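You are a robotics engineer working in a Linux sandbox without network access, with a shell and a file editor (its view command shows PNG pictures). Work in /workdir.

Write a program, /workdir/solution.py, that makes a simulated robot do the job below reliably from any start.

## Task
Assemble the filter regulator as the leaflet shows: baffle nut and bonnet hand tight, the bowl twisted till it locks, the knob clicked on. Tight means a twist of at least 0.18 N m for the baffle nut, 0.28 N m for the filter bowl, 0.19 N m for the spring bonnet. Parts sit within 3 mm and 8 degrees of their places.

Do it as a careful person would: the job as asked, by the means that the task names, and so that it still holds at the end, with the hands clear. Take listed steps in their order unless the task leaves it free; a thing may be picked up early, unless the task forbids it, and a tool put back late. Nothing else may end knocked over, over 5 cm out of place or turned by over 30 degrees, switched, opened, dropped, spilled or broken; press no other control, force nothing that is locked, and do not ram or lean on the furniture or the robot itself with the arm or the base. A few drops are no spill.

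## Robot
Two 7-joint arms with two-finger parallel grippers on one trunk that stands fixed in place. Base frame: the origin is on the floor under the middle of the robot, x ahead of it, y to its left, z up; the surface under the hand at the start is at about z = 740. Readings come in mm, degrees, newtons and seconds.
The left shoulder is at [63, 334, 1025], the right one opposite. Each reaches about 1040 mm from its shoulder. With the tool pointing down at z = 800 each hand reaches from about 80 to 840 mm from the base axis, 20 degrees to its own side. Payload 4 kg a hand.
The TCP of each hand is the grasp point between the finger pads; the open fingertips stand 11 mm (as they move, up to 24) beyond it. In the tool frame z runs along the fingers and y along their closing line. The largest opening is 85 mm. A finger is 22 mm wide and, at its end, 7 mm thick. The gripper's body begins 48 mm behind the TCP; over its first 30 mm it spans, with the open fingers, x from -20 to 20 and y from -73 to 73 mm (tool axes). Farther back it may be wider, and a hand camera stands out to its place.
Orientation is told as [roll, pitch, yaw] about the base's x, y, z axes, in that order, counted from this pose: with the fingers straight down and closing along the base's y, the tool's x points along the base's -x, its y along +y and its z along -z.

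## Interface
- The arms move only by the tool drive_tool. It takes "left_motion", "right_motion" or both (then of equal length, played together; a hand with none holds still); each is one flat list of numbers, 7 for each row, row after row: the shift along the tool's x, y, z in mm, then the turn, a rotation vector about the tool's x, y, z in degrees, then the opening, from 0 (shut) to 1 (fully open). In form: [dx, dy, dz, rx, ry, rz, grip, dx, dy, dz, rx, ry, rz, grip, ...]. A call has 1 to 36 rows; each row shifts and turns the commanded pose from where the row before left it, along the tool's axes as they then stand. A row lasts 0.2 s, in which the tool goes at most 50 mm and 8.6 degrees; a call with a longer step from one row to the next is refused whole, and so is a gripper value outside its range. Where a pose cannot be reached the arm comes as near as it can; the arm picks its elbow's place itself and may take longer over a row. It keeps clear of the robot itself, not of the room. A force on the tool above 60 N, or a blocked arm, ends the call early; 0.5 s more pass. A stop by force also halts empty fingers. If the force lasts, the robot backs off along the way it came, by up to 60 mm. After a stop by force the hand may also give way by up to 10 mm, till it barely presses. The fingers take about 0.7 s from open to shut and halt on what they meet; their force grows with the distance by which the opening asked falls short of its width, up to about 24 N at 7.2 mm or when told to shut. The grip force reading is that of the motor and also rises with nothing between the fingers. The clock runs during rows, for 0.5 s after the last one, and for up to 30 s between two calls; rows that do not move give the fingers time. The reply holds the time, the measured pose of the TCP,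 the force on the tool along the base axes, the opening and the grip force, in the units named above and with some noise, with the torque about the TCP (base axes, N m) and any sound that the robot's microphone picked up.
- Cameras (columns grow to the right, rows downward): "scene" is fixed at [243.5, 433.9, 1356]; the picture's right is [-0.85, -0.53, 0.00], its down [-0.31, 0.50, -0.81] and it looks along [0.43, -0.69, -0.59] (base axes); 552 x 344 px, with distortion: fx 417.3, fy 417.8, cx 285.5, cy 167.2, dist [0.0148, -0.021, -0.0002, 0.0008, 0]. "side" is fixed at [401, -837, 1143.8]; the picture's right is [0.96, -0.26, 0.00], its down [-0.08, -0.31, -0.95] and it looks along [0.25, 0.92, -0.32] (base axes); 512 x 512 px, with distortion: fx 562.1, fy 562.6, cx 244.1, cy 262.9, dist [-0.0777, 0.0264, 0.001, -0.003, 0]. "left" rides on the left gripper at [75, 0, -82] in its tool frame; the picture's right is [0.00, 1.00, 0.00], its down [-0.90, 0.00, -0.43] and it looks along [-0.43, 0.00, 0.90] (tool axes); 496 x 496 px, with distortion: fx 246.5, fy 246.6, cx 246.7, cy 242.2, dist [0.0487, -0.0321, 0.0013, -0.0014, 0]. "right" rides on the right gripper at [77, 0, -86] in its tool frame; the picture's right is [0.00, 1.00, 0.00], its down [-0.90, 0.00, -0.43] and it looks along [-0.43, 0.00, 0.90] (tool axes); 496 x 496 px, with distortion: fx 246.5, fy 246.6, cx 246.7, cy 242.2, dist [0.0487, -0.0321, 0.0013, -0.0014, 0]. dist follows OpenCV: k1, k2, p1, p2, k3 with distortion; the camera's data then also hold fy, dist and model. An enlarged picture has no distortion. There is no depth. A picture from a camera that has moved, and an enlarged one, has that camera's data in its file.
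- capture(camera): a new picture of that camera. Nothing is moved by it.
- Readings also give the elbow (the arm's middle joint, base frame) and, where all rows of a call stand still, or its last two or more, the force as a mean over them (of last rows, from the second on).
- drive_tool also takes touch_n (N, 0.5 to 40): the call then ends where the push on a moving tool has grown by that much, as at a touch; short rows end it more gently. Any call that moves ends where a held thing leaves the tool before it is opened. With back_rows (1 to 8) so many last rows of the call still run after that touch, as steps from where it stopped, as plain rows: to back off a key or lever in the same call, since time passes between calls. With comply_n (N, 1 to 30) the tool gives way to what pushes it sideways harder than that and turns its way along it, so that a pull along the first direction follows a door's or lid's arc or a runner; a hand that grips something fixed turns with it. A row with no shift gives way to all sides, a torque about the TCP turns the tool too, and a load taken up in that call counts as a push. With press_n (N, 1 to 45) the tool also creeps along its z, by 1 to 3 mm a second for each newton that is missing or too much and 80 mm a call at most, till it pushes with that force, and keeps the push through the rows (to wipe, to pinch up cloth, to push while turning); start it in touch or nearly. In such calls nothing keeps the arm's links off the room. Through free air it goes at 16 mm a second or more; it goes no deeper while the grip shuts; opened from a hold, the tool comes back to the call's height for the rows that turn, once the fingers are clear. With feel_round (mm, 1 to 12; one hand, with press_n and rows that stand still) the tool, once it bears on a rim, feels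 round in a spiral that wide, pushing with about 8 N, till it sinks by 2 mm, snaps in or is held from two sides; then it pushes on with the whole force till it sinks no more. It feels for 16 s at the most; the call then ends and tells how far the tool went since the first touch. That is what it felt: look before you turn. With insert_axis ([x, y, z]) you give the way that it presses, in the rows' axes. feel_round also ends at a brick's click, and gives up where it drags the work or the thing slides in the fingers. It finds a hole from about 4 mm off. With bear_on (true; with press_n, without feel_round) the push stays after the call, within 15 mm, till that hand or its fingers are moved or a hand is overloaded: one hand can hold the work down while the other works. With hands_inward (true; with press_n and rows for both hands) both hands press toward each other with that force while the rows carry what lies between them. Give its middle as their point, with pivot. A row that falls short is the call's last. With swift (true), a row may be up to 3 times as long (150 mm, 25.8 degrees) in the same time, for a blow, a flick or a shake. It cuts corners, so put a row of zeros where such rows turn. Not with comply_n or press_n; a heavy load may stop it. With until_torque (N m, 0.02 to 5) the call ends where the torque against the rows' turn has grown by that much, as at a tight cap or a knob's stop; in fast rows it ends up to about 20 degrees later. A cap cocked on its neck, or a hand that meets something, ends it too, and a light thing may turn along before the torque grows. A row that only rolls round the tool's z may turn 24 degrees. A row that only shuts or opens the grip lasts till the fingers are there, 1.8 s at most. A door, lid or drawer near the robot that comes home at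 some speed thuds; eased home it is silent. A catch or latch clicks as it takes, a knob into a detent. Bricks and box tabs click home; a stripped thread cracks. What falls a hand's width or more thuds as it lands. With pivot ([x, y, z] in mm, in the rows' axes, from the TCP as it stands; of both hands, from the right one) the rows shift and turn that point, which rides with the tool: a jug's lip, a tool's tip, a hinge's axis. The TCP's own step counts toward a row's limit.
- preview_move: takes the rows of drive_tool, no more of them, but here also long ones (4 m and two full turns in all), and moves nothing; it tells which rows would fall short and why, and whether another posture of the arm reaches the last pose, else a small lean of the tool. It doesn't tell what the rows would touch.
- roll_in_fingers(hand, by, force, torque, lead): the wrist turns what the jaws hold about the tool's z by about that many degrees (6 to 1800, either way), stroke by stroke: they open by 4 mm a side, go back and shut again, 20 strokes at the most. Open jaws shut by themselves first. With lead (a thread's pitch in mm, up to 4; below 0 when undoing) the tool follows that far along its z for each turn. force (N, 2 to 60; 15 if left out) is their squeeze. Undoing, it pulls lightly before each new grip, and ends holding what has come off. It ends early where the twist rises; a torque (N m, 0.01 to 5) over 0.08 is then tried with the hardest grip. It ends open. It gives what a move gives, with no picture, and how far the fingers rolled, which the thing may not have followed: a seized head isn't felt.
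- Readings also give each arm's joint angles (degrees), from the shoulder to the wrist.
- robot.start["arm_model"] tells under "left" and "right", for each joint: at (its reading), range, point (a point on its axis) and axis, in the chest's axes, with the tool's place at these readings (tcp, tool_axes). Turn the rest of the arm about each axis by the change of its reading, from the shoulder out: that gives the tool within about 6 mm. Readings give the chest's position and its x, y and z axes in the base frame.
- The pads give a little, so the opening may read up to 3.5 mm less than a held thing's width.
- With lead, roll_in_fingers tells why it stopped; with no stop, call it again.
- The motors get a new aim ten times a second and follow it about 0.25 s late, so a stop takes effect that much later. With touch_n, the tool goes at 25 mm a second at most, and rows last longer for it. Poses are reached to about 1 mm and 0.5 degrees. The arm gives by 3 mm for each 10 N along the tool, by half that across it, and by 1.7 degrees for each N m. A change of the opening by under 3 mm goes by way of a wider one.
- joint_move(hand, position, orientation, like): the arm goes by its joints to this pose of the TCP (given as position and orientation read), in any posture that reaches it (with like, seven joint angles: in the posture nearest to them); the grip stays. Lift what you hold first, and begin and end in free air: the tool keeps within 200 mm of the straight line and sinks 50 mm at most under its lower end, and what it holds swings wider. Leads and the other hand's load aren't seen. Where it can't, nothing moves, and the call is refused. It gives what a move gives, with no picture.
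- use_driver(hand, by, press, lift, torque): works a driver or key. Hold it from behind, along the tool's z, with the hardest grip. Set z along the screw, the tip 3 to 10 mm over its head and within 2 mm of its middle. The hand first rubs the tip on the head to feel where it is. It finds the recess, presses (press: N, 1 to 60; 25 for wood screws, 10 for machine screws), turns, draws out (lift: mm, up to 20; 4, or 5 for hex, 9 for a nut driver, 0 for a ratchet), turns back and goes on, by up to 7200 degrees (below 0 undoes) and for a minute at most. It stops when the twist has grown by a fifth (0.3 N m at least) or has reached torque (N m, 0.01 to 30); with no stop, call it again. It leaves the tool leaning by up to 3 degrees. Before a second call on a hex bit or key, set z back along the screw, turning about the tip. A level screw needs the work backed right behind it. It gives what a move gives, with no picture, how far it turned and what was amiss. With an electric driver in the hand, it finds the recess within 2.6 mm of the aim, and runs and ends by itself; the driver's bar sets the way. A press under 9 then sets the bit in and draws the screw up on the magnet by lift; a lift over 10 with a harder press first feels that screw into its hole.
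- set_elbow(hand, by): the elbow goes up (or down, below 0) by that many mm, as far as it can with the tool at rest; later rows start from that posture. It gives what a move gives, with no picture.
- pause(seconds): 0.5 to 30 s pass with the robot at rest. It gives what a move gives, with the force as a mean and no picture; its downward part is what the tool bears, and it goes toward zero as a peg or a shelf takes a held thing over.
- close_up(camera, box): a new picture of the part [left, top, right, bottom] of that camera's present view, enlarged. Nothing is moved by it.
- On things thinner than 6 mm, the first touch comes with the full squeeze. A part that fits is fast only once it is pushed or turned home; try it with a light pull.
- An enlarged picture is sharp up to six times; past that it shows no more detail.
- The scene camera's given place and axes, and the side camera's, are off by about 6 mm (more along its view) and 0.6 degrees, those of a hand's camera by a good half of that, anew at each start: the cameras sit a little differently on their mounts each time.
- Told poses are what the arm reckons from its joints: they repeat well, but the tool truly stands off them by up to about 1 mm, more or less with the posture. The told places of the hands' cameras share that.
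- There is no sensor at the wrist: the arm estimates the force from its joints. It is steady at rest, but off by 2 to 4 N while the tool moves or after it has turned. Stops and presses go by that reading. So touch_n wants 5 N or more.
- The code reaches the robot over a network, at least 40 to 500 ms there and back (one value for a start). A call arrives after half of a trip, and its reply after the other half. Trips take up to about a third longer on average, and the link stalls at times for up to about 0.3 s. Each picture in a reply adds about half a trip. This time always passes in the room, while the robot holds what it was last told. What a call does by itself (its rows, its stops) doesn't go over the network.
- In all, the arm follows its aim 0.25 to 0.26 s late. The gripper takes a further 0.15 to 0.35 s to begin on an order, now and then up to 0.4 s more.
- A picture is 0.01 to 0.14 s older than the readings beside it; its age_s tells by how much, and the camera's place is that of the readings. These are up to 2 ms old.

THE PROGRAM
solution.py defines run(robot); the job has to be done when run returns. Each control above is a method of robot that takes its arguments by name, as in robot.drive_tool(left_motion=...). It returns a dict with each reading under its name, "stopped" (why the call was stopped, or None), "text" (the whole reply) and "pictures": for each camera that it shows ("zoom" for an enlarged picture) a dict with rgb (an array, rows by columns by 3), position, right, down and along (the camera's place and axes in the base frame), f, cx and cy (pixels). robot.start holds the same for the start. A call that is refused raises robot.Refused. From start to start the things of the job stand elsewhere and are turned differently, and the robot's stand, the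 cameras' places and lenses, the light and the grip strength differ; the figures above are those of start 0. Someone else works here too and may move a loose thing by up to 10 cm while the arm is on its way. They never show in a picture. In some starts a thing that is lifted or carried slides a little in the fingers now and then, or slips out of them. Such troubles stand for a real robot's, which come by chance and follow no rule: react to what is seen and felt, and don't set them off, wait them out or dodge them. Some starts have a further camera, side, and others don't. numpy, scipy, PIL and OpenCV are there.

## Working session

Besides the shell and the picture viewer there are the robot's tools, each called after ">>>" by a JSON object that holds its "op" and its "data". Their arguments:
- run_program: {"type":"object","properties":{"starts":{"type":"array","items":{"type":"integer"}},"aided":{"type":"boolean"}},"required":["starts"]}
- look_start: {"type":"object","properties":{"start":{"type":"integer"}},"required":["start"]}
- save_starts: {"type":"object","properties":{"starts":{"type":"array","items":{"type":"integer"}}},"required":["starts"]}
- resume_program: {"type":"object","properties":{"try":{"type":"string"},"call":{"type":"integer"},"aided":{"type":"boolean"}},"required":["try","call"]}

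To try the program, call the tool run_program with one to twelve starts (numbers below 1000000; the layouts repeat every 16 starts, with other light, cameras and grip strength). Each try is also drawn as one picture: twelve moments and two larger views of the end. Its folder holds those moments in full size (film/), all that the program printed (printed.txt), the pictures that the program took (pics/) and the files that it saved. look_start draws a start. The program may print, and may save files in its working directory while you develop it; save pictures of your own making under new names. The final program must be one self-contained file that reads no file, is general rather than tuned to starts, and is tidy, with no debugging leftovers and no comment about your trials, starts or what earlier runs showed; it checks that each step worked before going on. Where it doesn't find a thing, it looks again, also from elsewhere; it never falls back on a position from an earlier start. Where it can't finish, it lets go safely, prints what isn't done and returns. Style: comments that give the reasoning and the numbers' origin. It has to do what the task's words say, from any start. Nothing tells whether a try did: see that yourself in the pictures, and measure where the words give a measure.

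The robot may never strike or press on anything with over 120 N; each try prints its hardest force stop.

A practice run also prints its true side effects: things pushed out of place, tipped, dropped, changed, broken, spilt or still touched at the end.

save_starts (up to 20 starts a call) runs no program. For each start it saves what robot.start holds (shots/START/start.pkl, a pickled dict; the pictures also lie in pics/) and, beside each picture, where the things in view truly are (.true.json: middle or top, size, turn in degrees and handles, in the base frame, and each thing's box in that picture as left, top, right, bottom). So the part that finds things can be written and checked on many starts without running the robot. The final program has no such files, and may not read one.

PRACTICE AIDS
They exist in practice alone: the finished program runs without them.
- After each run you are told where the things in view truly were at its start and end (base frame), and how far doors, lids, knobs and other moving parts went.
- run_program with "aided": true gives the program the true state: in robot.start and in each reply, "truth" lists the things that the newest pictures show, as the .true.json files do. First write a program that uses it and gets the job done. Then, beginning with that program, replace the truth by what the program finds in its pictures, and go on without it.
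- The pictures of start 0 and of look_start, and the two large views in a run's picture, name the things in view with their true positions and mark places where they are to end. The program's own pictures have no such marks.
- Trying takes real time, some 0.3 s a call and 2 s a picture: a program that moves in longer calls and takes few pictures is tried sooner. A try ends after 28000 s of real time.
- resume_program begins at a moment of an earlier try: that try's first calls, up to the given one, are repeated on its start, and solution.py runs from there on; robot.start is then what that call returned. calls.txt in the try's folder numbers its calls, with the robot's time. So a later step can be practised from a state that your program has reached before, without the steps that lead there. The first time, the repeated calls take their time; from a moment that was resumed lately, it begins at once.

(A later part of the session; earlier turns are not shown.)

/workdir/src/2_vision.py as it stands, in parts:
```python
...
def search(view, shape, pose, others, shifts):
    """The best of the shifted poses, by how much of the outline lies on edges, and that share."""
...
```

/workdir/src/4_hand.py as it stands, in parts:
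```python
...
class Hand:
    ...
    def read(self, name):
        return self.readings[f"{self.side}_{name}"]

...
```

>>> {"op": "run_program", "data": {"starts": [1,2,4,5,6,7], "aided": true}}

```text
start 1: the program ran to its end; ended at 999 s after 530 calls; force stops 0; side effects: none; picture: runs/019_start1/film.png
truly, at the start (base frame, mm): regulator head middle [657.0, 36.0, 783.0], turned -21.0 degrees; swirl ring middle [504.0, -64.0, 746.0], turned 33.0 degrees; filter element middle [701.0, 228.0, 756.0], turned -69.0 degrees; valve poppet middle [611.0, -50.0, 749.0], turned 146.0 degrees; diaphragm middle [725.0, -212.0, 748.0], turned 7.0 degrees; range spring middle [614.0, -88.0, 756.0], turned -46.0 degrees; baffle nut middle [516.0, 47.0, 745.0], turned -130.0 degrees; filter bowl middle [562.0, 235.0, 781.0], turned 126.0 degrees; spring bonnet middle [712.0, -86.0, 765.0], turned 149.0 degrees; setting knob middle [636.0, -247.0, 751.0], turned 136.0 degrees; coil spring middle [538.0, 350.0, 747.0], turned 120.0 degrees; cylinder cap middle [614.0, 316.0, 744.0], turned -55.0 degrees; coil spring middle [542.0, 400.0, 747.0], turned 50.0 degrees; cylinder cap middle [610.0, 388.0, 744.0], turned -90.0 degrees; coil spring middle [538.0, 450.0, 747.0], turned -20.0 degrees; cylinder cap middle [692.0, 316.0, 744.0], turned 15.0 degrees
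truly, at the end (base frame, mm): regulator head middle [610.0, 79.0, 783.0], turned -110.0 degrees; swirl ring middle [624.0, 117.0, 782.0], turned 37.0 degrees; filter element middle [623.0, 116.0, 801.0], turned -69.0 degrees; valve poppet middle [596.0, 41.0, 767.0], turned -162.0 degrees; diaphragm middle [596.0, 41.0, 784.0], turned 27.0 degrees; range spring middle [596.0, 41.0, 796.0], turned -25.0 degrees; baffle nut middle [624.0, 117.0, 822.0], turned -151.0 degrees; filter bowl middle [624.0, 117.0, 817.0], turned 35.0 degrees; spring bonnet middle [596.0, 42.0, 802.0], turned -31.0 degrees; setting knob middle [596.0, 42.0, 827.0], turned 136.0 degrees; coil spring middle [538.0, 450.0, 747.0], turned -20.0 degrees; coil spring middle [542.0, 400.0, 747.0], turned 50.0 degrees; switching valve middle [545.0, -498.0, 773.0], turned -90.0 degrees; coil spring middle [538.0, 350.0, 747.0], turned 120.0 degrees; coil spring middle [542.0, 500.0, 747.0], turned -90.0 degrees; switching valve middle [545.0, -562.0, 773.0], turned -90.0 degrees
The baffle nut is tight: 0.33 N m measured, 0.18 asked.
The filter bowl is tight: 0.76 N m measured, 0.28 asked.
The spring bonnet is tight: 0.29 N m measured, 0.19 asked.
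The filter regulator is assembled.

start 2: the program ran to its end; ended at 1115 s after 599 calls; force stops 0; side effects: none; picture: runs/019_start2/film.png
truly, at the start (base frame, mm): regulator head middle [606.0, 1.0, 783.0], turned -37.0 degrees; swirl ring middle [531.0, 192.0, 746.0], turned 70.0 degrees; filter element middle [522.0, 127.0, 756.0], turned -79.0 degrees; valve poppet middle [754.0, 155.0, 749.0], turned -89.0 degrees; diaphragm middle [753.0, -152.0, 748.0], turned 104.0 degrees; range spring middle [701.0, -134.0, 756.0], turned 104.0 degrees; baffle nut middle [647.0, 141.0, 745.0], turned -123.0 degrees; filter bowl middle [617.0, 222.0, 781.0], turned 172.0 degrees; spring bonnet middle [630.0, -196.0, 765.0], turned -52.0 degrees; setting knob middle [757.0, 62.0, 751.0], turned -133.0 degrees; switching valve middle [545.0, -448.0, 773.0], turned -90.0 degrees; switching valve middle [633.0, -448.0, 773.0], turned -90.0 degrees; switching valve middle [545.0, -512.0, 773.0], turned -90.0 degrees; switching valve middle [633.0, -512.0, 773.0], turned -90.0 degrees; blanking plate middle [730.0, -480.0, 749.0], turned -90.0 degrees; seal plate middle [520.0, -606.0, 752.0], turned -90.0 degrees
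truly, at the end (base frame, mm): regulator head middle [552.0, 0.0, 783.0], turned -90.0 degrees; swirl ring middle [552.0, 40.0, 782.0], turned 74.0 degrees; filter element middle [552.0, 40.0, 801.0], turned -73.0 degrees; valve poppet middle [552.0, -40.0, 767.0], turned -131.0 degrees; diaphragm middle [551.0, -39.0, 784.0], turned 143.0 degrees; range spring middle [552.0, -40.0, 796.0], turned 143.0 degrees; baffle nut middle [552.0, 40.0, 822.0], turned -128.0 degrees; filter bowl middle [552.0, 40.0, 817.0], turned 82.0 degrees; spring bonnet middle [552.0, -40.0, 802.0], turned 134.0 degrees; setting knob middle [552.0, -40.0, 827.0], turned -133.0 degrees; switching valve middle [545.0, -448.0, 773.0], turned -90.0 degrees; coil spring middle [538.0, 400.0, 747.0], turned 120.0 degrees; coil spring middle [542.0, 450.0, 747.0], turned 50.0 degrees; switching valve middle [545.0, -512.0, 773.0], turned -90.0 degrees; coil spring middle [538.0, 500.0, 747.0], turned -20.0 degrees; coil spring middle [542.0, 550.0, 747.0], turned -90.0 degrees
Looking again: the filter element is not where it was.
The baffle nut is tight: 0.34 N m measured, 0.18 asked.
The filter bowl is tight: 0.65 N m measured, 0.28 asked.
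The spring bonnet is tight: 0.30 N m measured, 0.19 asked.
The filter regulator is assembled.

start 4: the program ran to its end; ended at 611 s after 461 calls; force stops 0; side effects: none; picture: runs/019_start4/film.png
truly, at the start (base frame, mm): regulator head middle [694.0, -67.0, 783.0], turned 19.0 degrees; swirl ring middle [662.0, 34.0, 746.0], turned 80.0 degrees; filter element middle [593.0, 38.0, 756.0], turned 142.0 degrees; valve poppet middle [759.0, 62.0, 749.0], turned -177.0 degrees; diaphragm middle [668.0, -251.0, 748.0], turned -140.0 degrees; range spring middle [580.0, 103.0, 756.0], turned 164.0 degrees; baffle nut middle [561.0, 153.0, 745.0], turned -180.0 degrees; filter bowl middle [678.0, 139.0, 781.0], turned 3.0 degrees; spring bonnet middle [570.0, -171.0, 765.0], turned -88.0 degrees; setting knob middle [734.0, -159.0, 751.0], turned 94.0 degrees; coil spring middle [588.0, 300.0, 747.0], turned 120.0 degrees; cylinder cap middle [664.0, 266.0, 744.0], turned -55.0 degrees; coil spring middle [592.0, 350.0, 747.0], turned 50.0 degrees; cylinder cap middle [660.0, 338.0, 744.0], turned -90.0 degrees; coil spring middle [588.0, 400.0, 747.0], turned -20.0 degrees; cylinder cap middle [742.0, 266.0, 744.0], turned 15.0 degrees
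truly, at the end (base frame, mm): regulator head middle [640.0, -80.0, 783.0], turned -60.0 degrees; swirl ring middle [620.0, -46.0, 782.0], turned 74.0 degrees; filter element middle [619.0, -45.0, 801.0], turned 142.0 degrees; valve poppet middle [759.0, 62.0, 749.0], turned -177.0 degrees; diaphragm middle [668.0, -251.0, 748.0], turned -140.0 degrees; range spring middle [580.0, 103.0, 756.0], turned 164.0 degrees; baffle nut middle [620.0, -46.0, 828.0], turned -160.0 degrees; filter bowl middle [678.0, 139.0, 781.0], turned 3.0 degrees; spring bonnet middle [570.0, -171.0, 765.0], turned -88.0 degrees; setting knob middle [714.0, -189.0, 751.0], turned 94.0 degrees; coil spring middle [588.0, 400.0, 747.0], turned -20.0 degrees; coil spring middle [592.0, 450.0, 747.0], turned -90.0 degrees; coil spring middle [592.0, 350.0, 747.0], turned 50.0 degrees; thin piston middle [592.0, 510.0, 750.0], turned -90.0 degrees; switching valve middle [595.0, -548.0, 773.0], turned -90.0 degrees; coil spring middle [588.0, 300.0, 747.0], turned 120.0 degrees
 the right hand fell short of its aim.
While backing off, the right hand fell short of its aim.
While backing off, the right hand fell short of its aim.
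While backing off, the right hand fell short of its aim.
Looking again: the right hand fell short of its aim.
While backing off, the right hand fell short of its aim.
While backing off, the right hand fell short of its aim.
While backing off, the right hand fell short of its aim.
Looking again: the right hand fell short of its aim.
While backing off, the right hand fell short of its aim.
While backing off, the right hand fell short of its aim.
While backing off, the right hand fell short of its aim.
Looking again: the right hand fell short of its aim.
While backing off, the right hand fell short of its aim.
While backing off, the right hand fell short of its aim.
While backing off, the right hand fell short of its aim.
Looking again: the right hand fell short of its aim.
While backing off, the right hand fell short of its aim.
While backing off, the right hand fell short of its aim.
While backing off, the right hand fell short of its aim.
Looking again: the right hand fell short of its aim.
While backing off, the right hand fell short of its aim.
While backing off, the right hand fell short of its aim.
While backing off, the right hand fell short of its aim.
Looking again: the right hand fell short of its aim.
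While backing off, the right hand fell short of its aim.
While backing off, the right hand fell short of its aim.
While backing off, the right hand fell short of its aim.
Looking again: the right hand fell short of its aim.
While backing off, the right hand fell short of its aim.
While backing off, the right hand fell short of its aim.
While backing off, the right hand fell short of its aim.
Looking again: the right hand fell short of its aim.
While backing off, the right hand fell short of its aim.
While backing off, the right hand fell short of its aim.
While backing off, the right hand fell short of its aim.
Looking again: the right hand fell short of its aim.
While backing off, the right hand fell short of its aim.
While backing off, the right hand fell short of its aim.
While backing off, the right hand fell short of its aim.
While backing off, the right hand fell short of its aim.
While backing off, the right hand fell short of its aim.
While backing off, the right hand fell short of its aim.
Not done: baffle nut, filter bowl, valve poppet, diaphragm, range spring, spring bonnet, setting knob.

start 5: the program ran to its end; ended at 1157 s after 531 calls; force stops 0; side effects: none; picture: runs/019_start5/film.png
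truly, at the start (base frame, mm): regulator head middle [657.0, 9.0, 783.0], turned -87.0 degrees; swirl ring middle [609.0, 138.0, 746.0], turned 47.0 degrees; filter element middle [622.0, 254.0, 756.0], turned -154.0 degrees; valve poppet middle [759.0, 92.0, 749.0], turned 70.0 degrees; diaphragm middle [547.0, 43.0, 748.0], turned -104.0 degrees; range spring middle [514.0, -133.0, 756.0], turned -36.0 degrees; baffle nut middle [725.0, 266.0, 745.0], turned -46.0 degrees; filter bowl middle [531.0, 174.0, 781.0], turned -157.0 degrees; spring bonnet middle [665.0, -174.0, 765.0], turned 7.0 degrees; setting knob middle [538.0, -24.0, 751.0], turned -17.0 degrees; coil spring middle [538.0, 400.0, 747.0], turned 120.0 degrees; cylinder cap middle [614.0, 366.0, 744.0], turned -55.0 degrees; coil spring middle [542.0, 450.0, 747.0], turned 50.0 degrees; cylinder cap middle [610.0, 438.0, 744.0], turned -90.0 degrees; cylinder cap middle [692.0, 366.0, 744.0], turned 15.0 degrees; coil spring middle [538.0, 500.0, 747.0], turned -20.0 degrees
truly, at the end (base frame, mm): regulator head middle [658.0, 7.0, 783.0], turned -87.0 degrees; swirl ring middle [657.0, 47.0, 782.0], turned 44.0 degrees; filter element middle [656.0, 46.0, 801.0], turned -154.0 degrees; valve poppet middle [660.0, -33.0, 767.0], turned 107.0 degrees; diaphragm middle [660.0, -33.0, 784.0], turned -135.0 degrees; range spring middle [661.0, -33.0, 796.0], turned -65.0 degrees; baffle nut middle [657.0, 47.0, 822.0], turned -63.0 degrees; filter bowl middle [657.0, 47.0, 817.0], turned 112.0 degrees; spring bonnet middle [660.0, -33.0, 802.0], turned -170.0 degrees; setting knob middle [660.0, -33.0, 827.0], turned -17.0 degrees; switching valve middle [545.0, -448.0, 773.0], turned -90.0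 degrees; coil spring middle [538.0, 400.0, 747.0], turned 120.0 degrees; coil spring middle [542.0, 450.0, 747.0], turned 50.0 degrees; switching valve middle [545.0, -512.0, 773.0], turned -90.0 degrees; coil spring middle [538.0, 500.0, 747.0], turned -20.0 degrees; coil spring middle [542.0, 550.0, 747.0], turned -90.0 degrees
The baffle nut is tight: 0.40 N m measured, 0.18 asked.
The filter bowl is tight: 0.85 N m measured, 0.28 asked.
The spring bonnet is tight: 0.36 N m measured, 0.19 asked.
The filter regulator is assembled.

start 6: the program ran to its end; ended at 99 s after 219 calls; force stops 0; side effects: none; picture: runs/019_start6/film.png
truly, at the start (base frame, mm): regulator head middle [699.0, -22.0, 783.0], turned 74.0 degrees; swirl ring middle [513.0, 72.0, 746.0], turned -125.0 degrees; filter element middle [682.0, -206.0, 756.0], turned -5.0 degrees; valve poppet middle [764.0, -183.0, 749.0], turned -142.0 degrees; diaphragm middle [589.0, 25.0, 748.0], turned 172.0 degrees; range spring middle [561.0, -40.0, 756.0], turned -17.0 degrees; baffle nut middle [707.0, 152.0, 745.0], turned -163.0 degrees; filter bowl middle [555.0, 222.0, 781.0], turned 51.0 degrees; spring bonnet middle [493.0, -100.0, 765.0], turned 104.0 degrees; setting knob middle [604.0, -225.0, 751.0], turned 114.0 degrees; coil spring middle [538.0, 350.0, 747.0], turned 120.0 degrees; switching valve middle [545.0, -498.0, 773.0], turned -90.0 degrees; cylinder cap middle [614.0, 316.0, 744.0], turned -55.0 degrees; coil spring middle [542.0, 400.0, 747.0], turned 50.0 degrees; switching valve middle [633.0, -498.0, 773.0], turned -90.0 degrees; cylinder cap middle [610.0, 388.0, 744.0], turned -90.0 degrees
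truly, at the end (base frame, mm): regulator head middle [699.0, -22.0, 783.0], turned 74.0 degrees; swirl ring middle [513.0, 72.0, 746.0], turned -125.0 degrees; filter element middle [682.0, -206.0, 756.0], turned -5.0 degrees; valve poppet middle [764.0, -183.0, 749.0], turned -142.0 degrees; diaphragm middle [589.0, 25.0, 748.0], turned 172.0 degrees; range spring middle [561.0, -40.0, 756.0], turned -17.0 degrees; baffle nut middle [707.0, 152.0, 745.0], turned -163.0 degrees; filter bowl middle [555.0, 222.0, 781.0], turned 51.0 degrees; spring bonnet middle [493.0, -100.0, 765.0], turned 104.0 degrees; setting knob middle [604.0, -225.0, 751.0], turned 114.0 degrees; coil spring middle [538.0, 450.0, 747.0], turned -20.0 degrees; coil spring middle [542.0, 400.0, 747.0], turned 50.0 degrees; switching valve middle [545.0, -498.0, 773.0], turned -90.0 degrees; coil spring middle [538.0, 350.0, 747.0], turned 120.0 degrees; coil spring middle [542.0, 500.0, 747.0], turned -90.0 degrees; switching valve middle [545.0, -562.0, 773.0], turned -90.0 degrees
Looking again: the head is out of reach.
Looking again: the head is out of reach.
Looking again: the head is out of reach.
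Looking again: the head is out of reach.
Looking again: the head is out of reach.
Looking again: the head is out of reach.
Looking again: the head is out of reach.
Looking again: the head is out of reach.
Looking again: the head is out of reach.
Looking again: the head is out of reach.
Looking again: the head is out of reach.
Looking again: the head is out of reach.
Looking again: the head is out of reach.
Looking again: the head is out of reach.
Looking again: the head is out of reach.
Not done: swirl ring, filter element, baffle nut, filter bowl, valve poppet, diaphragm, range spring, spring bonnet, setting knob.

start 7: the program ran to its end; ended at 1228 s after 615 calls; force stops 0; side effects: none; picture: runs/019_start7/film.png
truly, at the start (base frame, mm): regulator head middle [722.0, -90.0, 783.0], turned 73.0 degrees; swirl ring middle [609.0, -279.0, 746.0], turned 86.0 degrees; filter element middle [661.0, 136.0, 756.0], turned 122.0 degrees; valve poppet middle [754.0, 30.0, 749.0], turned -88.0 degrees; diaphragm middle [575.0, 161.0, 748.0], turned -11.0 degrees; range spring middle [763.0, 72.0, 756.0], turned -36.0 degrees; baffle nut middle [687.0, 50.0, 745.0], turned -144.0 degrees; filter bowl middle [572.0, -23.0, 781.0], turned -46.0 degrees; spring bonnet middle [463.0, -149.0, 765.0], turned -61.0 degrees; setting knob middle [666.0, -260.0, 751.0], turned 29.0 degrees; coil spring middle [538.0, 300.0, 747.0], turned 120.0 degrees; cylinder cap middle [614.0, 266.0, 744.0], turned -55.0 degrees; coil spring middle [542.0, 350.0, 747.0], turned 50.0 degrees; cylinder cap middle [610.0, 338.0, 744.0], turned -90.0 degrees; coil spring middle [538.0, 400.0, 747.0], turned -20.0 degrees; cylinder cap middle [692.0, 266.0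, 744.0], turned 15.0 degrees
truly, at the end (base frame, mm): regulator head middle [499.0, 29.0, 783.0], turned 91.0 degrees; swirl ring middle [500.0, -11.0, 782.0], turned 86.0 degrees; filter element middle [499.0, -11.0, 801.0], turned 123.0 degrees; valve poppet middle [754.0, 30.0, 749.0], turned -88.0 degrees; diaphragm middle [575.0, 161.0, 748.0], turned -11.0 degrees; range spring middle [763.0, 72.0, 756.0], turned -36.0 degrees; baffle nut middle [500.0, -11.0, 822.0], turned 14.0 degrees; filter bowl middle [572.0, -23.0, 781.0], turned -46.0 degrees; spring bonnet middle [463.0, -149.0, 765.0], turned -61.0 degrees; setting knob middle [666.0, -260.0, 751.0], turned 29.0 degrees; coil spring middle [538.0, 400.0, 747.0], turned -20.0 degrees; coil spring middle [542.0, 450.0, 747.0], turned -90.0 degrees; coil spring middle [542.0, 350.0, 747.0], turned 50.0 degrees; thin piston middle [542.0, 510.0, 750.0], turned -90.0 degrees; switching valve middle [545.0, -548.0, 773.0], turned -90.0 degrees; coil spring middle [538.0, 300.0, 747.0], turned 120.0 degrees
Looking again: the right hand fell short of its aim.
Looking again: the right hand fell short of its aim.
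While backing off, the right hand fell short of its aim.
Looking again: the right hand fell short of its aim.
Looking again: the right hand fell short of its aim.
Looking again: the right hand fell short of its aim.
Looking again: the right hand fell short of its aim.
Looking again: the right hand fell short of its aim.
Looking again: the right hand fell short of its aim.
While backing off, the right hand fell short of its aim.
Looking again: the right hand fell short of its aim.
While backing off, the right hand fell short of its aim.
Looking again: the right hand fell short of its aim.
Looking again: the right hand fell short of its aim.
Looking again: the right hand fell short of its aim.
Looking again: the right hand fell short of its aim.
Looking again: the right hand fell short of its aim.
Looking again: the right hand fell short of its aim.
Not done: baffle nut, filter bowl, valve poppet, diaphragm, range spring, spring bonnet, setting knob.
```

```bash
cd /workdir; for s in 4 7; do echo == $s; grep -v '# fit\|# error' runs/019_start$s/calls.log | grep -B14 -A10 -m1 MISHAP | cut -c1-330; done; echo == 6; grep -v '# error' runs/019_start6/calls.log | grep -B22 -m1 MISHAP | cut -c1-200
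```

```text
== 4
163 220.8  left: 2 [620.5 -45.7 855.5] yaw -0.2 F [-0.7 -0.2 -0.9] T 0.12 w 34.3 g 39 
164 223.1  left: 8 touch_n: 6 [620.5 -45.8 848.3] yaw -0.2 F [-0.5 0.9 4.7] T 0.01 w 34.3 g 40 
   # foot at 81.89 
165 225.1  left: 2 [620.5 -45.8 848.3] yaw -0.2 F [-0.2 -0.8 0.2] T 0.01 w 42.2 
166 226.5  left: 4 [620.2 -46.6 868.7] yaw -0.2 F [1.9 0.6 0.0] T -0.28 w 42.2 
167 227.9  left: 2 [620.3 -46.5 868.6] yaw -0.2 F [2.0 0.8 0.1] T -0.27 w 55.1 
   # inspect [-0.0, 0.01, 82.97]
   # STATE 168
169 231.2  left: 10 [629.6 170.0 1031.3] yaw -0.2 F [0.7 -0.3 -0.4] T -0.01 w 85.1 
170 234.1  right: 11 [629.8 -169.6 1030.2] yaw 0.0 F [-2.7 -2.0 -0.6] T -0.11 w 85.1 
   # site [640.52, -80.54, 739.97] -59.87 []
180 240.3  left: 11 [439.0 419.8 1021.1] yaw 0.2 F [2.4 -1.2 0.6] T -0.03 w 85.1 
181 243.5  right: 12 [658.3 -187.5 899.5] yaw -59.8 F [-1.0 0.2 -0.9] T 0.02 w 79.9 
182 248.7  right: 20 touch_n: 14 [685.3 -180.4 837.7] yaw -59.7 F [1.0 -0.1 1.1] T 0.09 w 79.9 right hand out of reach: row 15 (row 15: joint 4 at its end (1 is at the shoulder); short by 6.0 mm and 0.0 degrees)
   # MISHAP the right hand fell short of its aim
183 249.7  right: 5 [685.9 -185.1 843.8] yaw -59.7 F [0.2 -1.6 -0.1] T -0.1 w 79.9 right hand out of reach: row 1 (row 1: joint 4 at its end (1 is at the shoulder); short by 8.0 mm and 0.0 degrees)
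184 250.8  right: 5 [687.1 -189.5 848.5] yaw -59.4 F [1.1 -0.3 0.1] T 0.03 w 79.9 right hand out of reach: row 1 (row 1: joint 4 at its end (1 is at the shoulder); short by 8.0 mm and 0.0 degrees)
185 251.7  right: 6 [687.6 -193.2 852.5] yaw -59.9 F [-1.1 -2.0 -0.8] T -0.2 w 79.9 right hand out of reach: row 1 (row 1: joint 4 at its end (1 is at the shoulder); short by 7.0 mm and 0.0 degrees)
   # STATE 185
186 255.3  right: 14 [629.8 -170.7 1030.4] yaw 0.1 F [-0.9 -0.5 0.9] T -0.13 w 84.8 
187 258.1  left: 11 [630.0 169.6 1029.9] yaw 0.1 F [1.7 2.0 -0.1] T -0.05 w 85.1 
   # site [640.43, -80.77, 739.97] -59.87 []
197 264.4  left: 11 [440.6 420.3 1021.0] yaw 0.1 F [1.7 -2.1 -0.8] T -0.07 w 85.1 
198 267.8  right: 12 [658.6 -188.9 899.9] yaw -60.0 F [-0.2 -0.9 0.4] T -0.03 w 79.9 
199 271.6  right: 20 touch_n: 14 [685.4 -183.2 837.1] yaw -59.9 F [1.0 0.4 0.3] T 0.06 w 79.9 right hand out of reach: row 15 (row 15: joint 4 at its end (1 is at the shoulder); short by 6.0 mm and 0.0 degrees)
== 7
158 254.8  right: 9 touch_n: 14 [499.0 -11.2 862.7] yaw 0.0 F [0.1 0.6 0.4] T 0.15 w 55.1 
   # inspect [0.0, -0.12, 83.12]
160 257.3  right: 2 [498.7 -11.6 863.2] yaw 0.0 F [-0.9 0.0 0.2] T -0.09 w 45.4 
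161 259.1  right: 5 touch_n: 8 [498.9 -11.7 843.8] yaw 0.0 F [0.6 1.4 -1.1] T 0.13 w 45.4 
162 261.1  right: 2 [498.8 -11.7 844.0] yaw 0.0 F [-1.0 1.0 -0.4] T 0.15 w 32.8 g 33 
163 262.2  right: 2 [498.8 -11.7 844.0] yaw 0.0 F [-1.6 -0.3 4.8] T 0.11 w 32.8 g 32 
164 267.8  right: 24 [499.8 -11.8 843.6] yaw 179.9 F [4.9 -0.6 2.0] T 0.17 w 32.8 g 33 
165 269.9  right: 2 [499.8 -11.8 843.5] yaw 179.9 F [2.1 -0.1 -1.8] T 0.04 w 41.0 
166 271.1  right: 2 [498.6 -11.9 842.6] yaw 179.9 F [2.0 -0.4 -1.7] T 0.2 w 41.0 
167 274.4  right: 13 [499.0 -11.7 842.7] yaw -90.1 F [3.0 -0.2 -2.5] T 0.1 w 41.0 
168 341.2 roll_in_fingers hand: right by: 1080 force: 20 lead: 1.0 torque: 0.25 [499.3 -11.3 840.8] yaw 19.6 F [0.8 -0.6 -1.8] T 0.07 w 51.5 fingers rolled: 970.0 strokes: 6
169 401.6 roll_in_fingers hand: right by: 1008 force: 20 lead: 1.0 torque: 0.25 [499.6 -11.5 840.3] yaw 19.6 F [0.6 0.5 -2.3] T 0.07 w 51.5 fingers rolled: 720.0 strokes: 5
170 402.7  right: 2 [499.6 -11.5 840.2] yaw 19.6 F [0.3 0.8 -1.6] T 0.06 w 51.5 
171 405.0  right: 16 [499.1 -11.5 839.6] yaw -9.9 F [0.4 1.2 -1.3] T 0.08 w 51.5 right hand out of reach: row 5 (row 5: joint 7 at its end (1 is at the shoulder); short by 0.0 mm and 7.0 degrees)
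   # MISHAP the right hand fell short of its aim
172 407.1  right: 6 [498.2 -12.8 900.2] yaw -9.4 F [0.9 0.3 -2.3] T -0.09 w 51.5 
173 408.6  left: 2 [499.5 93.1 766.5] yaw 89.8 F [0.2 1.3 -2.3] T -0.13 w 76.7 
174 410.5  left: 6 [499.3 135.4 809.3] yaw 89.8 F [-0.4 0.8 -2.2] T -0.08 w 76.7 
175 412.9  left: 8 [499.0 135.4 900.8] yaw 89.8 F [-1.5 -1.2 -0.3] T 0.14 w 76.7 
   # STATE 175
176 416.2  right: 10 [629.7 -170.6 1030.0] yaw -0.1 F [0.3 1.5 -1.7] T 0.07 w 85.3 
177 420.7  left: 17 [630.0 170.3 1030.0] yaw 0.3 F [0.9 -1.8 -2.7] T -0.15 w 85.0 
   # site [498.82, 27.61, 740.1] 89.89 []
187 428.5  right: 11 [441.0 -420.4 1018.3] yaw -0.1 F [1.0 1.3 -1.7] T 0.11 w 85.3 
188 432.9  left: 16 [499.5 141.6 901.0] yaw 89.9 F [0.2 0.0 -0.6] T -0.1 w 79.9 
== 6
   # STATE 0
1 2.0  left: 7 [630.4 169.8 1029.6] yaw 0.0 F [-0.9 -3.0 -1.2] T 0.1 w 85.1 
2 4.2  right: 8 [630.1 -170.5 1030.2] yaw -0.1 F [-0.3 0.8 -2.3] T 0.08 w 85.1 
   # fingers left [-2.15, -1.53, 6.01] [0.01, -0.01, 0.25] 0.99
   # fingers right [1.96, 0.69, 1.48] [-0.0, 0.01, 0.34] 0.98
   # fit 1 head [701.4, -22.7, 0.0] d [1.9, 1.3, 0.0] yaw 73.8 q 0.66 | true-fit [-2.4, 0.7, -0.0] 74.0
   # fit 2 head [701.3, -22.6, 0.0] d [1.8, 1.4, 0.0] yaw -106.0 q 0.34 | true-fit [-2.3, 0.6, -0.0] 74.0
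   # fit 3 swirl ring [511.9, 71.8, 0.0] d [-0.1, -0.2, 0.0] q 0.82 | true-fit [1.1, 0.2, -0.0]
   # fit 4 filter element [683.7, -206.9, 0.0] d [3.7, 0.1, 0.0] q 0.83 | true-fit [-1.7, 0.9, -0.0]
   # fit 5 baffle nut [706.0, 152.2, -0.0] d [0.5, 0.7, -0.0] q 0.67 | true-fit [1.0, -0.2, 0.0]
   # fit 6 filter bowl [554.1, 222.2, -0.0] d [0.1, 1.7, -0.0] q 0.47 | true-fit [0.9, -0.2, 0.0]
   # fit 7 diaphragm [591.4, 25.6, -0.0] d [1.4, 1.6, -0.0] q 0.56 | true-fit [-2.4, -0.6, 0.0]
   # fit 8 range spring [559.5, -40.1, 0.0] d [-0.5, 0.4, 0.0] q 0.46 | true-fit [1.5, 0.1, -0.0]
   # fit 9 spring bonnet [494.4, -99.3, 0.0] d [-2.6, 2.7, 0.0] q 0.51 | true-fit [-1.4, -0.7, -0.0]
   # fit 10 setting knob [605.7, -225.5, 0.0] d [-0.8, 1.0, 0.0] q 0.83 | true-fit [-1.7, 0.5, -0.0]
   # fit 11 valve poppet [762.7, -182.3, -0.0] d [4.7, -5.3, -0.0] q 0.37 | true-fit [1.3, -0.7, 0.0]
   # fit 12 valve poppet [766.1, -183.7, -0.0] d [2.1, 0.8, -0.0] q 0.4 | true-fit [-2.1, 0.7, 0.0]
   # site [630.0, -50.0, 740.0] -110.0 []
   # MISHAP the head is out of reach
```

```bash
cd /workdir; cat > dev/sm.py <<'E'
import sys,re
for d in sys.argv[1:]:
    print('==',d); out=''; L=open(f'{d}/calls.log').read().split('\n'); held=False; n=0
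    for i,l in enumerate(L):
        m=re.match(r'(\d+) ',l)
        if m: n=int(m[1])
        if '# set on' in l or '# shift' in l: out+=f'\n{n} '+l.strip()[2:].replace(' 8.0','')
        elif '# foot at' in l: out+=' FOOT '+l.split('at')[1].strip()
        elif '# inspect' in l: out+=' I'+l.split('inspect')[1].strip().replace(' ','')
        elif 'MISHAP' in l: out+=f'\n{n} !! '+l.split('MISHAP')[1]
        elif '# level' in l: out+=' L'+l.split('level')[1].replace(' ','')
        elif 'roll_in' in l: out+=' R'+re.search(r'rolled: (\d+)',l)[1]+('s' if 'stopped' in l else '')
        elif '# twist' in l: out+=' '+l.split()[-1].replace('0.','.')
        elif '# slid' in l or '# note' in l: out+=' '+l.strip()[2:]
        elif '# fit' in l and '# fit' in L[i+1] and ' head ' in L[i+2] and ' head ' not in l and l.split()[3]==L[i+1].split()[3] and float(re.search(r'\[.*?, .*?, (.*?)\]',l)[1])>20:
            f=lambda l:(re.search(r' d (\[.*?\])',l)[1].replace(' ','')+re.search(r' q ([\d.]+)',l)[1][1:])
            qa,qb=[float(re.search(r' q ([\d.]+)',x)[1]) for x in (l,L[i+1])]
            out+=' H'+(f(l) if qb<=1.3*qa else f'SLID({qa})'+f(L[i+1]))
        if 'heard' in l and 'snap' not in l: out+=f' <{n}:'+l.split('heard')[1].strip()+'>'
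    print(out)
E
python3 dev/sm.py runs/019_start{1,2,5}; python3 dev/sm.py runs/019_start{4,7} | grep -v '!!' | cut -c1-250; grep -h -o ' g [0-9]*' runs/019_start1/calls.log | sort | tail -1
```

```text
== runs/019_start1

2 shift head left lean 0 gap Lleft[-0.14,0.17,-0.0]740.38 Lleft[-0.01,0.0,-0.0]740.33 Lright[0.13,-0.43,-0.0]739.63 Lright[0.01,0.01,0.0]740.03
60 set on swirl ring left gap H[-0.5,-0.0,0.7].74 FOOT 43.47 I[0.0,0.06,37.12]
81 set on filter element left gap H[0.3,-0.1,-0.3].67 H[0.0,-0.0,-0.0].72 FOOT 44.71 I[-0.0,-0.49,44.44]
115 set on baffle nut left gap H[0.9,0.0,-1.0].56 FOOT 81.98 I[0.0,-0.05,82.57] I[0.0,-0.01,83.13] R860 R720 .09 .07 .18 .18 .12 .04 -.06 .02 .05 -.02 -.01 .0 .05 .01 -.03 -.06 R349s .23 .41 .25 .33 I[-0.2,0.0,76.77]
237 set on filter bowl left gap H[0.4,-0.1,0.9].57 H[0.0,0.0,0.0].52 FOOT 37.95 I[0.0,-0.07,38.05] I[0.02,-0.06,37.99] .74 .76 .8 I[-0.17,-0.0,37.46]
319 set on valve poppet right gap H[1.6,0.1,-0.1].36 H[0.2,0.7,-0.4].43 FOOT 29.86 I[0.03,-0.1,16.99]
350 set on diaphragm right gap H[0.2,0.2,0.4].64 FOOT 36.37 I[0.12,-0.32,35.66]
378 set on range spring right gap H[0.5,0.3,-0.8].42 FOOT 39.56 I[0.13,-0.35,39.01]
405 shift spring bonnet right lean 8 gap
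424 set on spring bonnet right gap H[0.2,0.2,0.5].57 H[0.0,0.0,0.0].55 FOOT 41.48 I[-0.0,-0.09,40.92] I[0.0,-0.08,40.89] R696s .37 .28 .14 .29 I[-0.08,0.03,36.59]
504 set on setting knob right gap H[0.1,0.1,0.5].74 FOOT 76.9 snap I[-0.0,-0.17,76.1]
== runs/019_start2

2 shift head right lean 0 gap Lleft[0.12,0.39,-0.0]740.27 Lleft[0.01,0.01,-0.0]740.14 Lright[-0.3,-0.07,0.0]739.77 Lright[-0.03,0.0,0.0]739.75
61 set on swirl ring left gap H[0.2,0.0,0.4].72 FOOT 44.01 I[-0.0,0.03,37.04]
82 set on filter element left gap
96 !!  the filter element is not where it was
101 set on filter element left gap H[0.0,0.1,-0.2].66 H[0.0,0.0,-0.0].65 FOOT 44.7 I[0.01,-0.33,44.84]
135 set on baffle nut left gap H[1.1,0.0,-1.4].5 FOOT 81.26 I[-0.0,0.05,82.89] I[-0.05,0.13,83.01] R870 R720 .01 .09 .05 .19 .03 .08 .04 -.08 -.14 -.17 -.04 .05 .06 .09 .11 .15 R343s -.06 -.0 .27 .34 .46 I[0.05,-0.0,76.89]
258 set on filter bowl left gap H[0.4,-0.1,0.8].56 H[-0.0,0.0,0.0].5 FOOT 45.72 H[0.0,0.0,0.0].51 FOOT 37.72 I[0.0,-0.04,38.2] I[-0.03,0.06,37.77] .57 .66 .65 I[0.03,0.0,37.31]
347 shift valve poppet left lean 8 gap
369 set on valve poppet left gap H[1.0,0.2,-0.1].39 H[0.0,-0.1,-0.1].36 FOOT 28.49 I[-0.08,-0.1,18.3]
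400 shift diaphragm right lean 8 gap
421 set on diaphragm right gap H[-0.1,-0.2,0.1].7 FOOT 36.15 I[-0.39,0.47,36.62]
449 set on range spring right gap H[-0.0,0.2,0.4].34 FOOT 40.73 I[-0.05,0.06,40.42]
477 set on spring bonnet right gap H[0.2,-0.1,-0.0].52 H[0.1,0.0,-0.0].51 FOOT 41.15 I[0.0,0.13,41.12] I[-0.0,0.11,41.35] R700s .3 .26 .32 I[-0.01,0.0,36.39]
555 shift setting knob left lean 15 gap
573 set on setting knob left gap H[0.0,0.0,0.4].7 FOOT 76.79 snap I[-0.0,0.09,76.32]
== runs/019_start5

2 shift spring bonnet right lean 0 gap Lleft[0.33,0.1,0.0]740.93 Lleft[0.02,0.01,0.0]740.8 Lright[-0.18,0.43,0.0]741.64 Lright[-0.01,0.0,0.0]741.26
55 set on swirl ring left gap H[-0.1,0.1,-0.0].79 FOOT 43.17 I[0.0,-0.31,37.12]
76 set on filter element left gap H[-0.2,0.1,-0.2].64 H[-0.0,0.0,0.0].66 FOOT 44.67 I[0.01,-0.78,44.83]
110 set on baffle nut left gap H[0.3,-0.0,-0.6].48 FOOT 82.04 I[0.0,-0.08,82.87] I[-0.04,0.1,83.08] R850 R720 -.03 -.04 -.04 -.1 -.03 -.04 -.07 -.07 -.01 -.02 -.06 -.07 .01 -.14 .05 -.01 R365s .17 .0 -.11 .14 .34 .4 .4 I[0.04,-0.0,76.69]
235 set on filter bowl left gap H[-0.1,0.1,0.3].58 H[-0.1,0.0,0.0].56 FOOT 37.48 I[0.0,-0.12,37.71] I[-0.01,0.04,38.44] .91 .6 .85 I[0.04,0.0,37.24]
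317 shift valve poppet left lean 15 gap
339 set on valve poppet right gap H[1.0,0.7,-0.4].41 H[0.1,0.1,-0.3].46 FOOT 29.61 I[-0.32,0.37,17.46]
370 set on diaphragm right gap H[0.0,-0.1,0.6].54 FOOT 36.6 I[0.04,0.06,36.25]
398 set on range spring right gap H[-0.0,0.2,-0.1].41 FOOT 40.81 I[0.19,0.34,41.68]
426 set on spring bonnet right gap H[-0.2,-0.2,0.2].53 H[0.1,-0.1,-0.0].52 FOOT 41.43 I[-0.0,0.06,41.36] I[-0.0,0.09,41.39] R706s .35 .37 .36 I[-0.23,0.07,36.7]
505 set on setting knob right gap H[-0.5,-0.2,0.8].72 FOOT 76.92 snap I[-0.0,0.07,76.56]
== runs/019_start4

2 shift setting knob right lean 8 gap
38 shift head right lean 0 gap Lleft[-0.2,0.21,0.0]740.77 Lleft[0.01,-0.02,-0.0]740.61 Lright[-0.32,-0.36,-0.0]740.0 Lright[-0.03,0.01,-0.0]740.1
85 set on swirl ring left gap H[0.0,-0.1,-0.1].72 FOOT 44.19 I[-0.0,-0.32,36.75]
106 set on filter element left gap H[0.5,-0.1,-0.8].64 H[0.0,-0.0,-0.0].66 FOOT 44.21 I[-0.0,0.3,43.75]
140 set on baffle nut left gap H[0.1,-0.1,-1.1].42 FOOT 81.89 I[-0.0,0.01,82.97]
== runs/019_start7

2 shift head right lean -8 gap Lleft[-0.22,-0.07,0.0]740.56 Lleft[-0.01,-0.01,0.0]740.53 Lright[-0.02,-0.13,0.0]739.87 Lright[-0.0,0.0,-0.0]739.9
55 set on swirl ring right gap H[-0.0,0.1,0.9].76 FOOT 43.11 I[0.01,-0.39,36.81]
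76 set on filter element left gap H[0.1,-0.1,-0.2].58 H[0.1,-0.0,-0.0].62 FOOT 44.75 I[0.0,-0.03,44.59]
110 set on baffle nut left gap H[1.2,-0.1,-1.4].57 FOOT 81.33 I[-0.0,0.03,83.07] I[0.0,-0.12,83.12] R970 R720
 g 40
```

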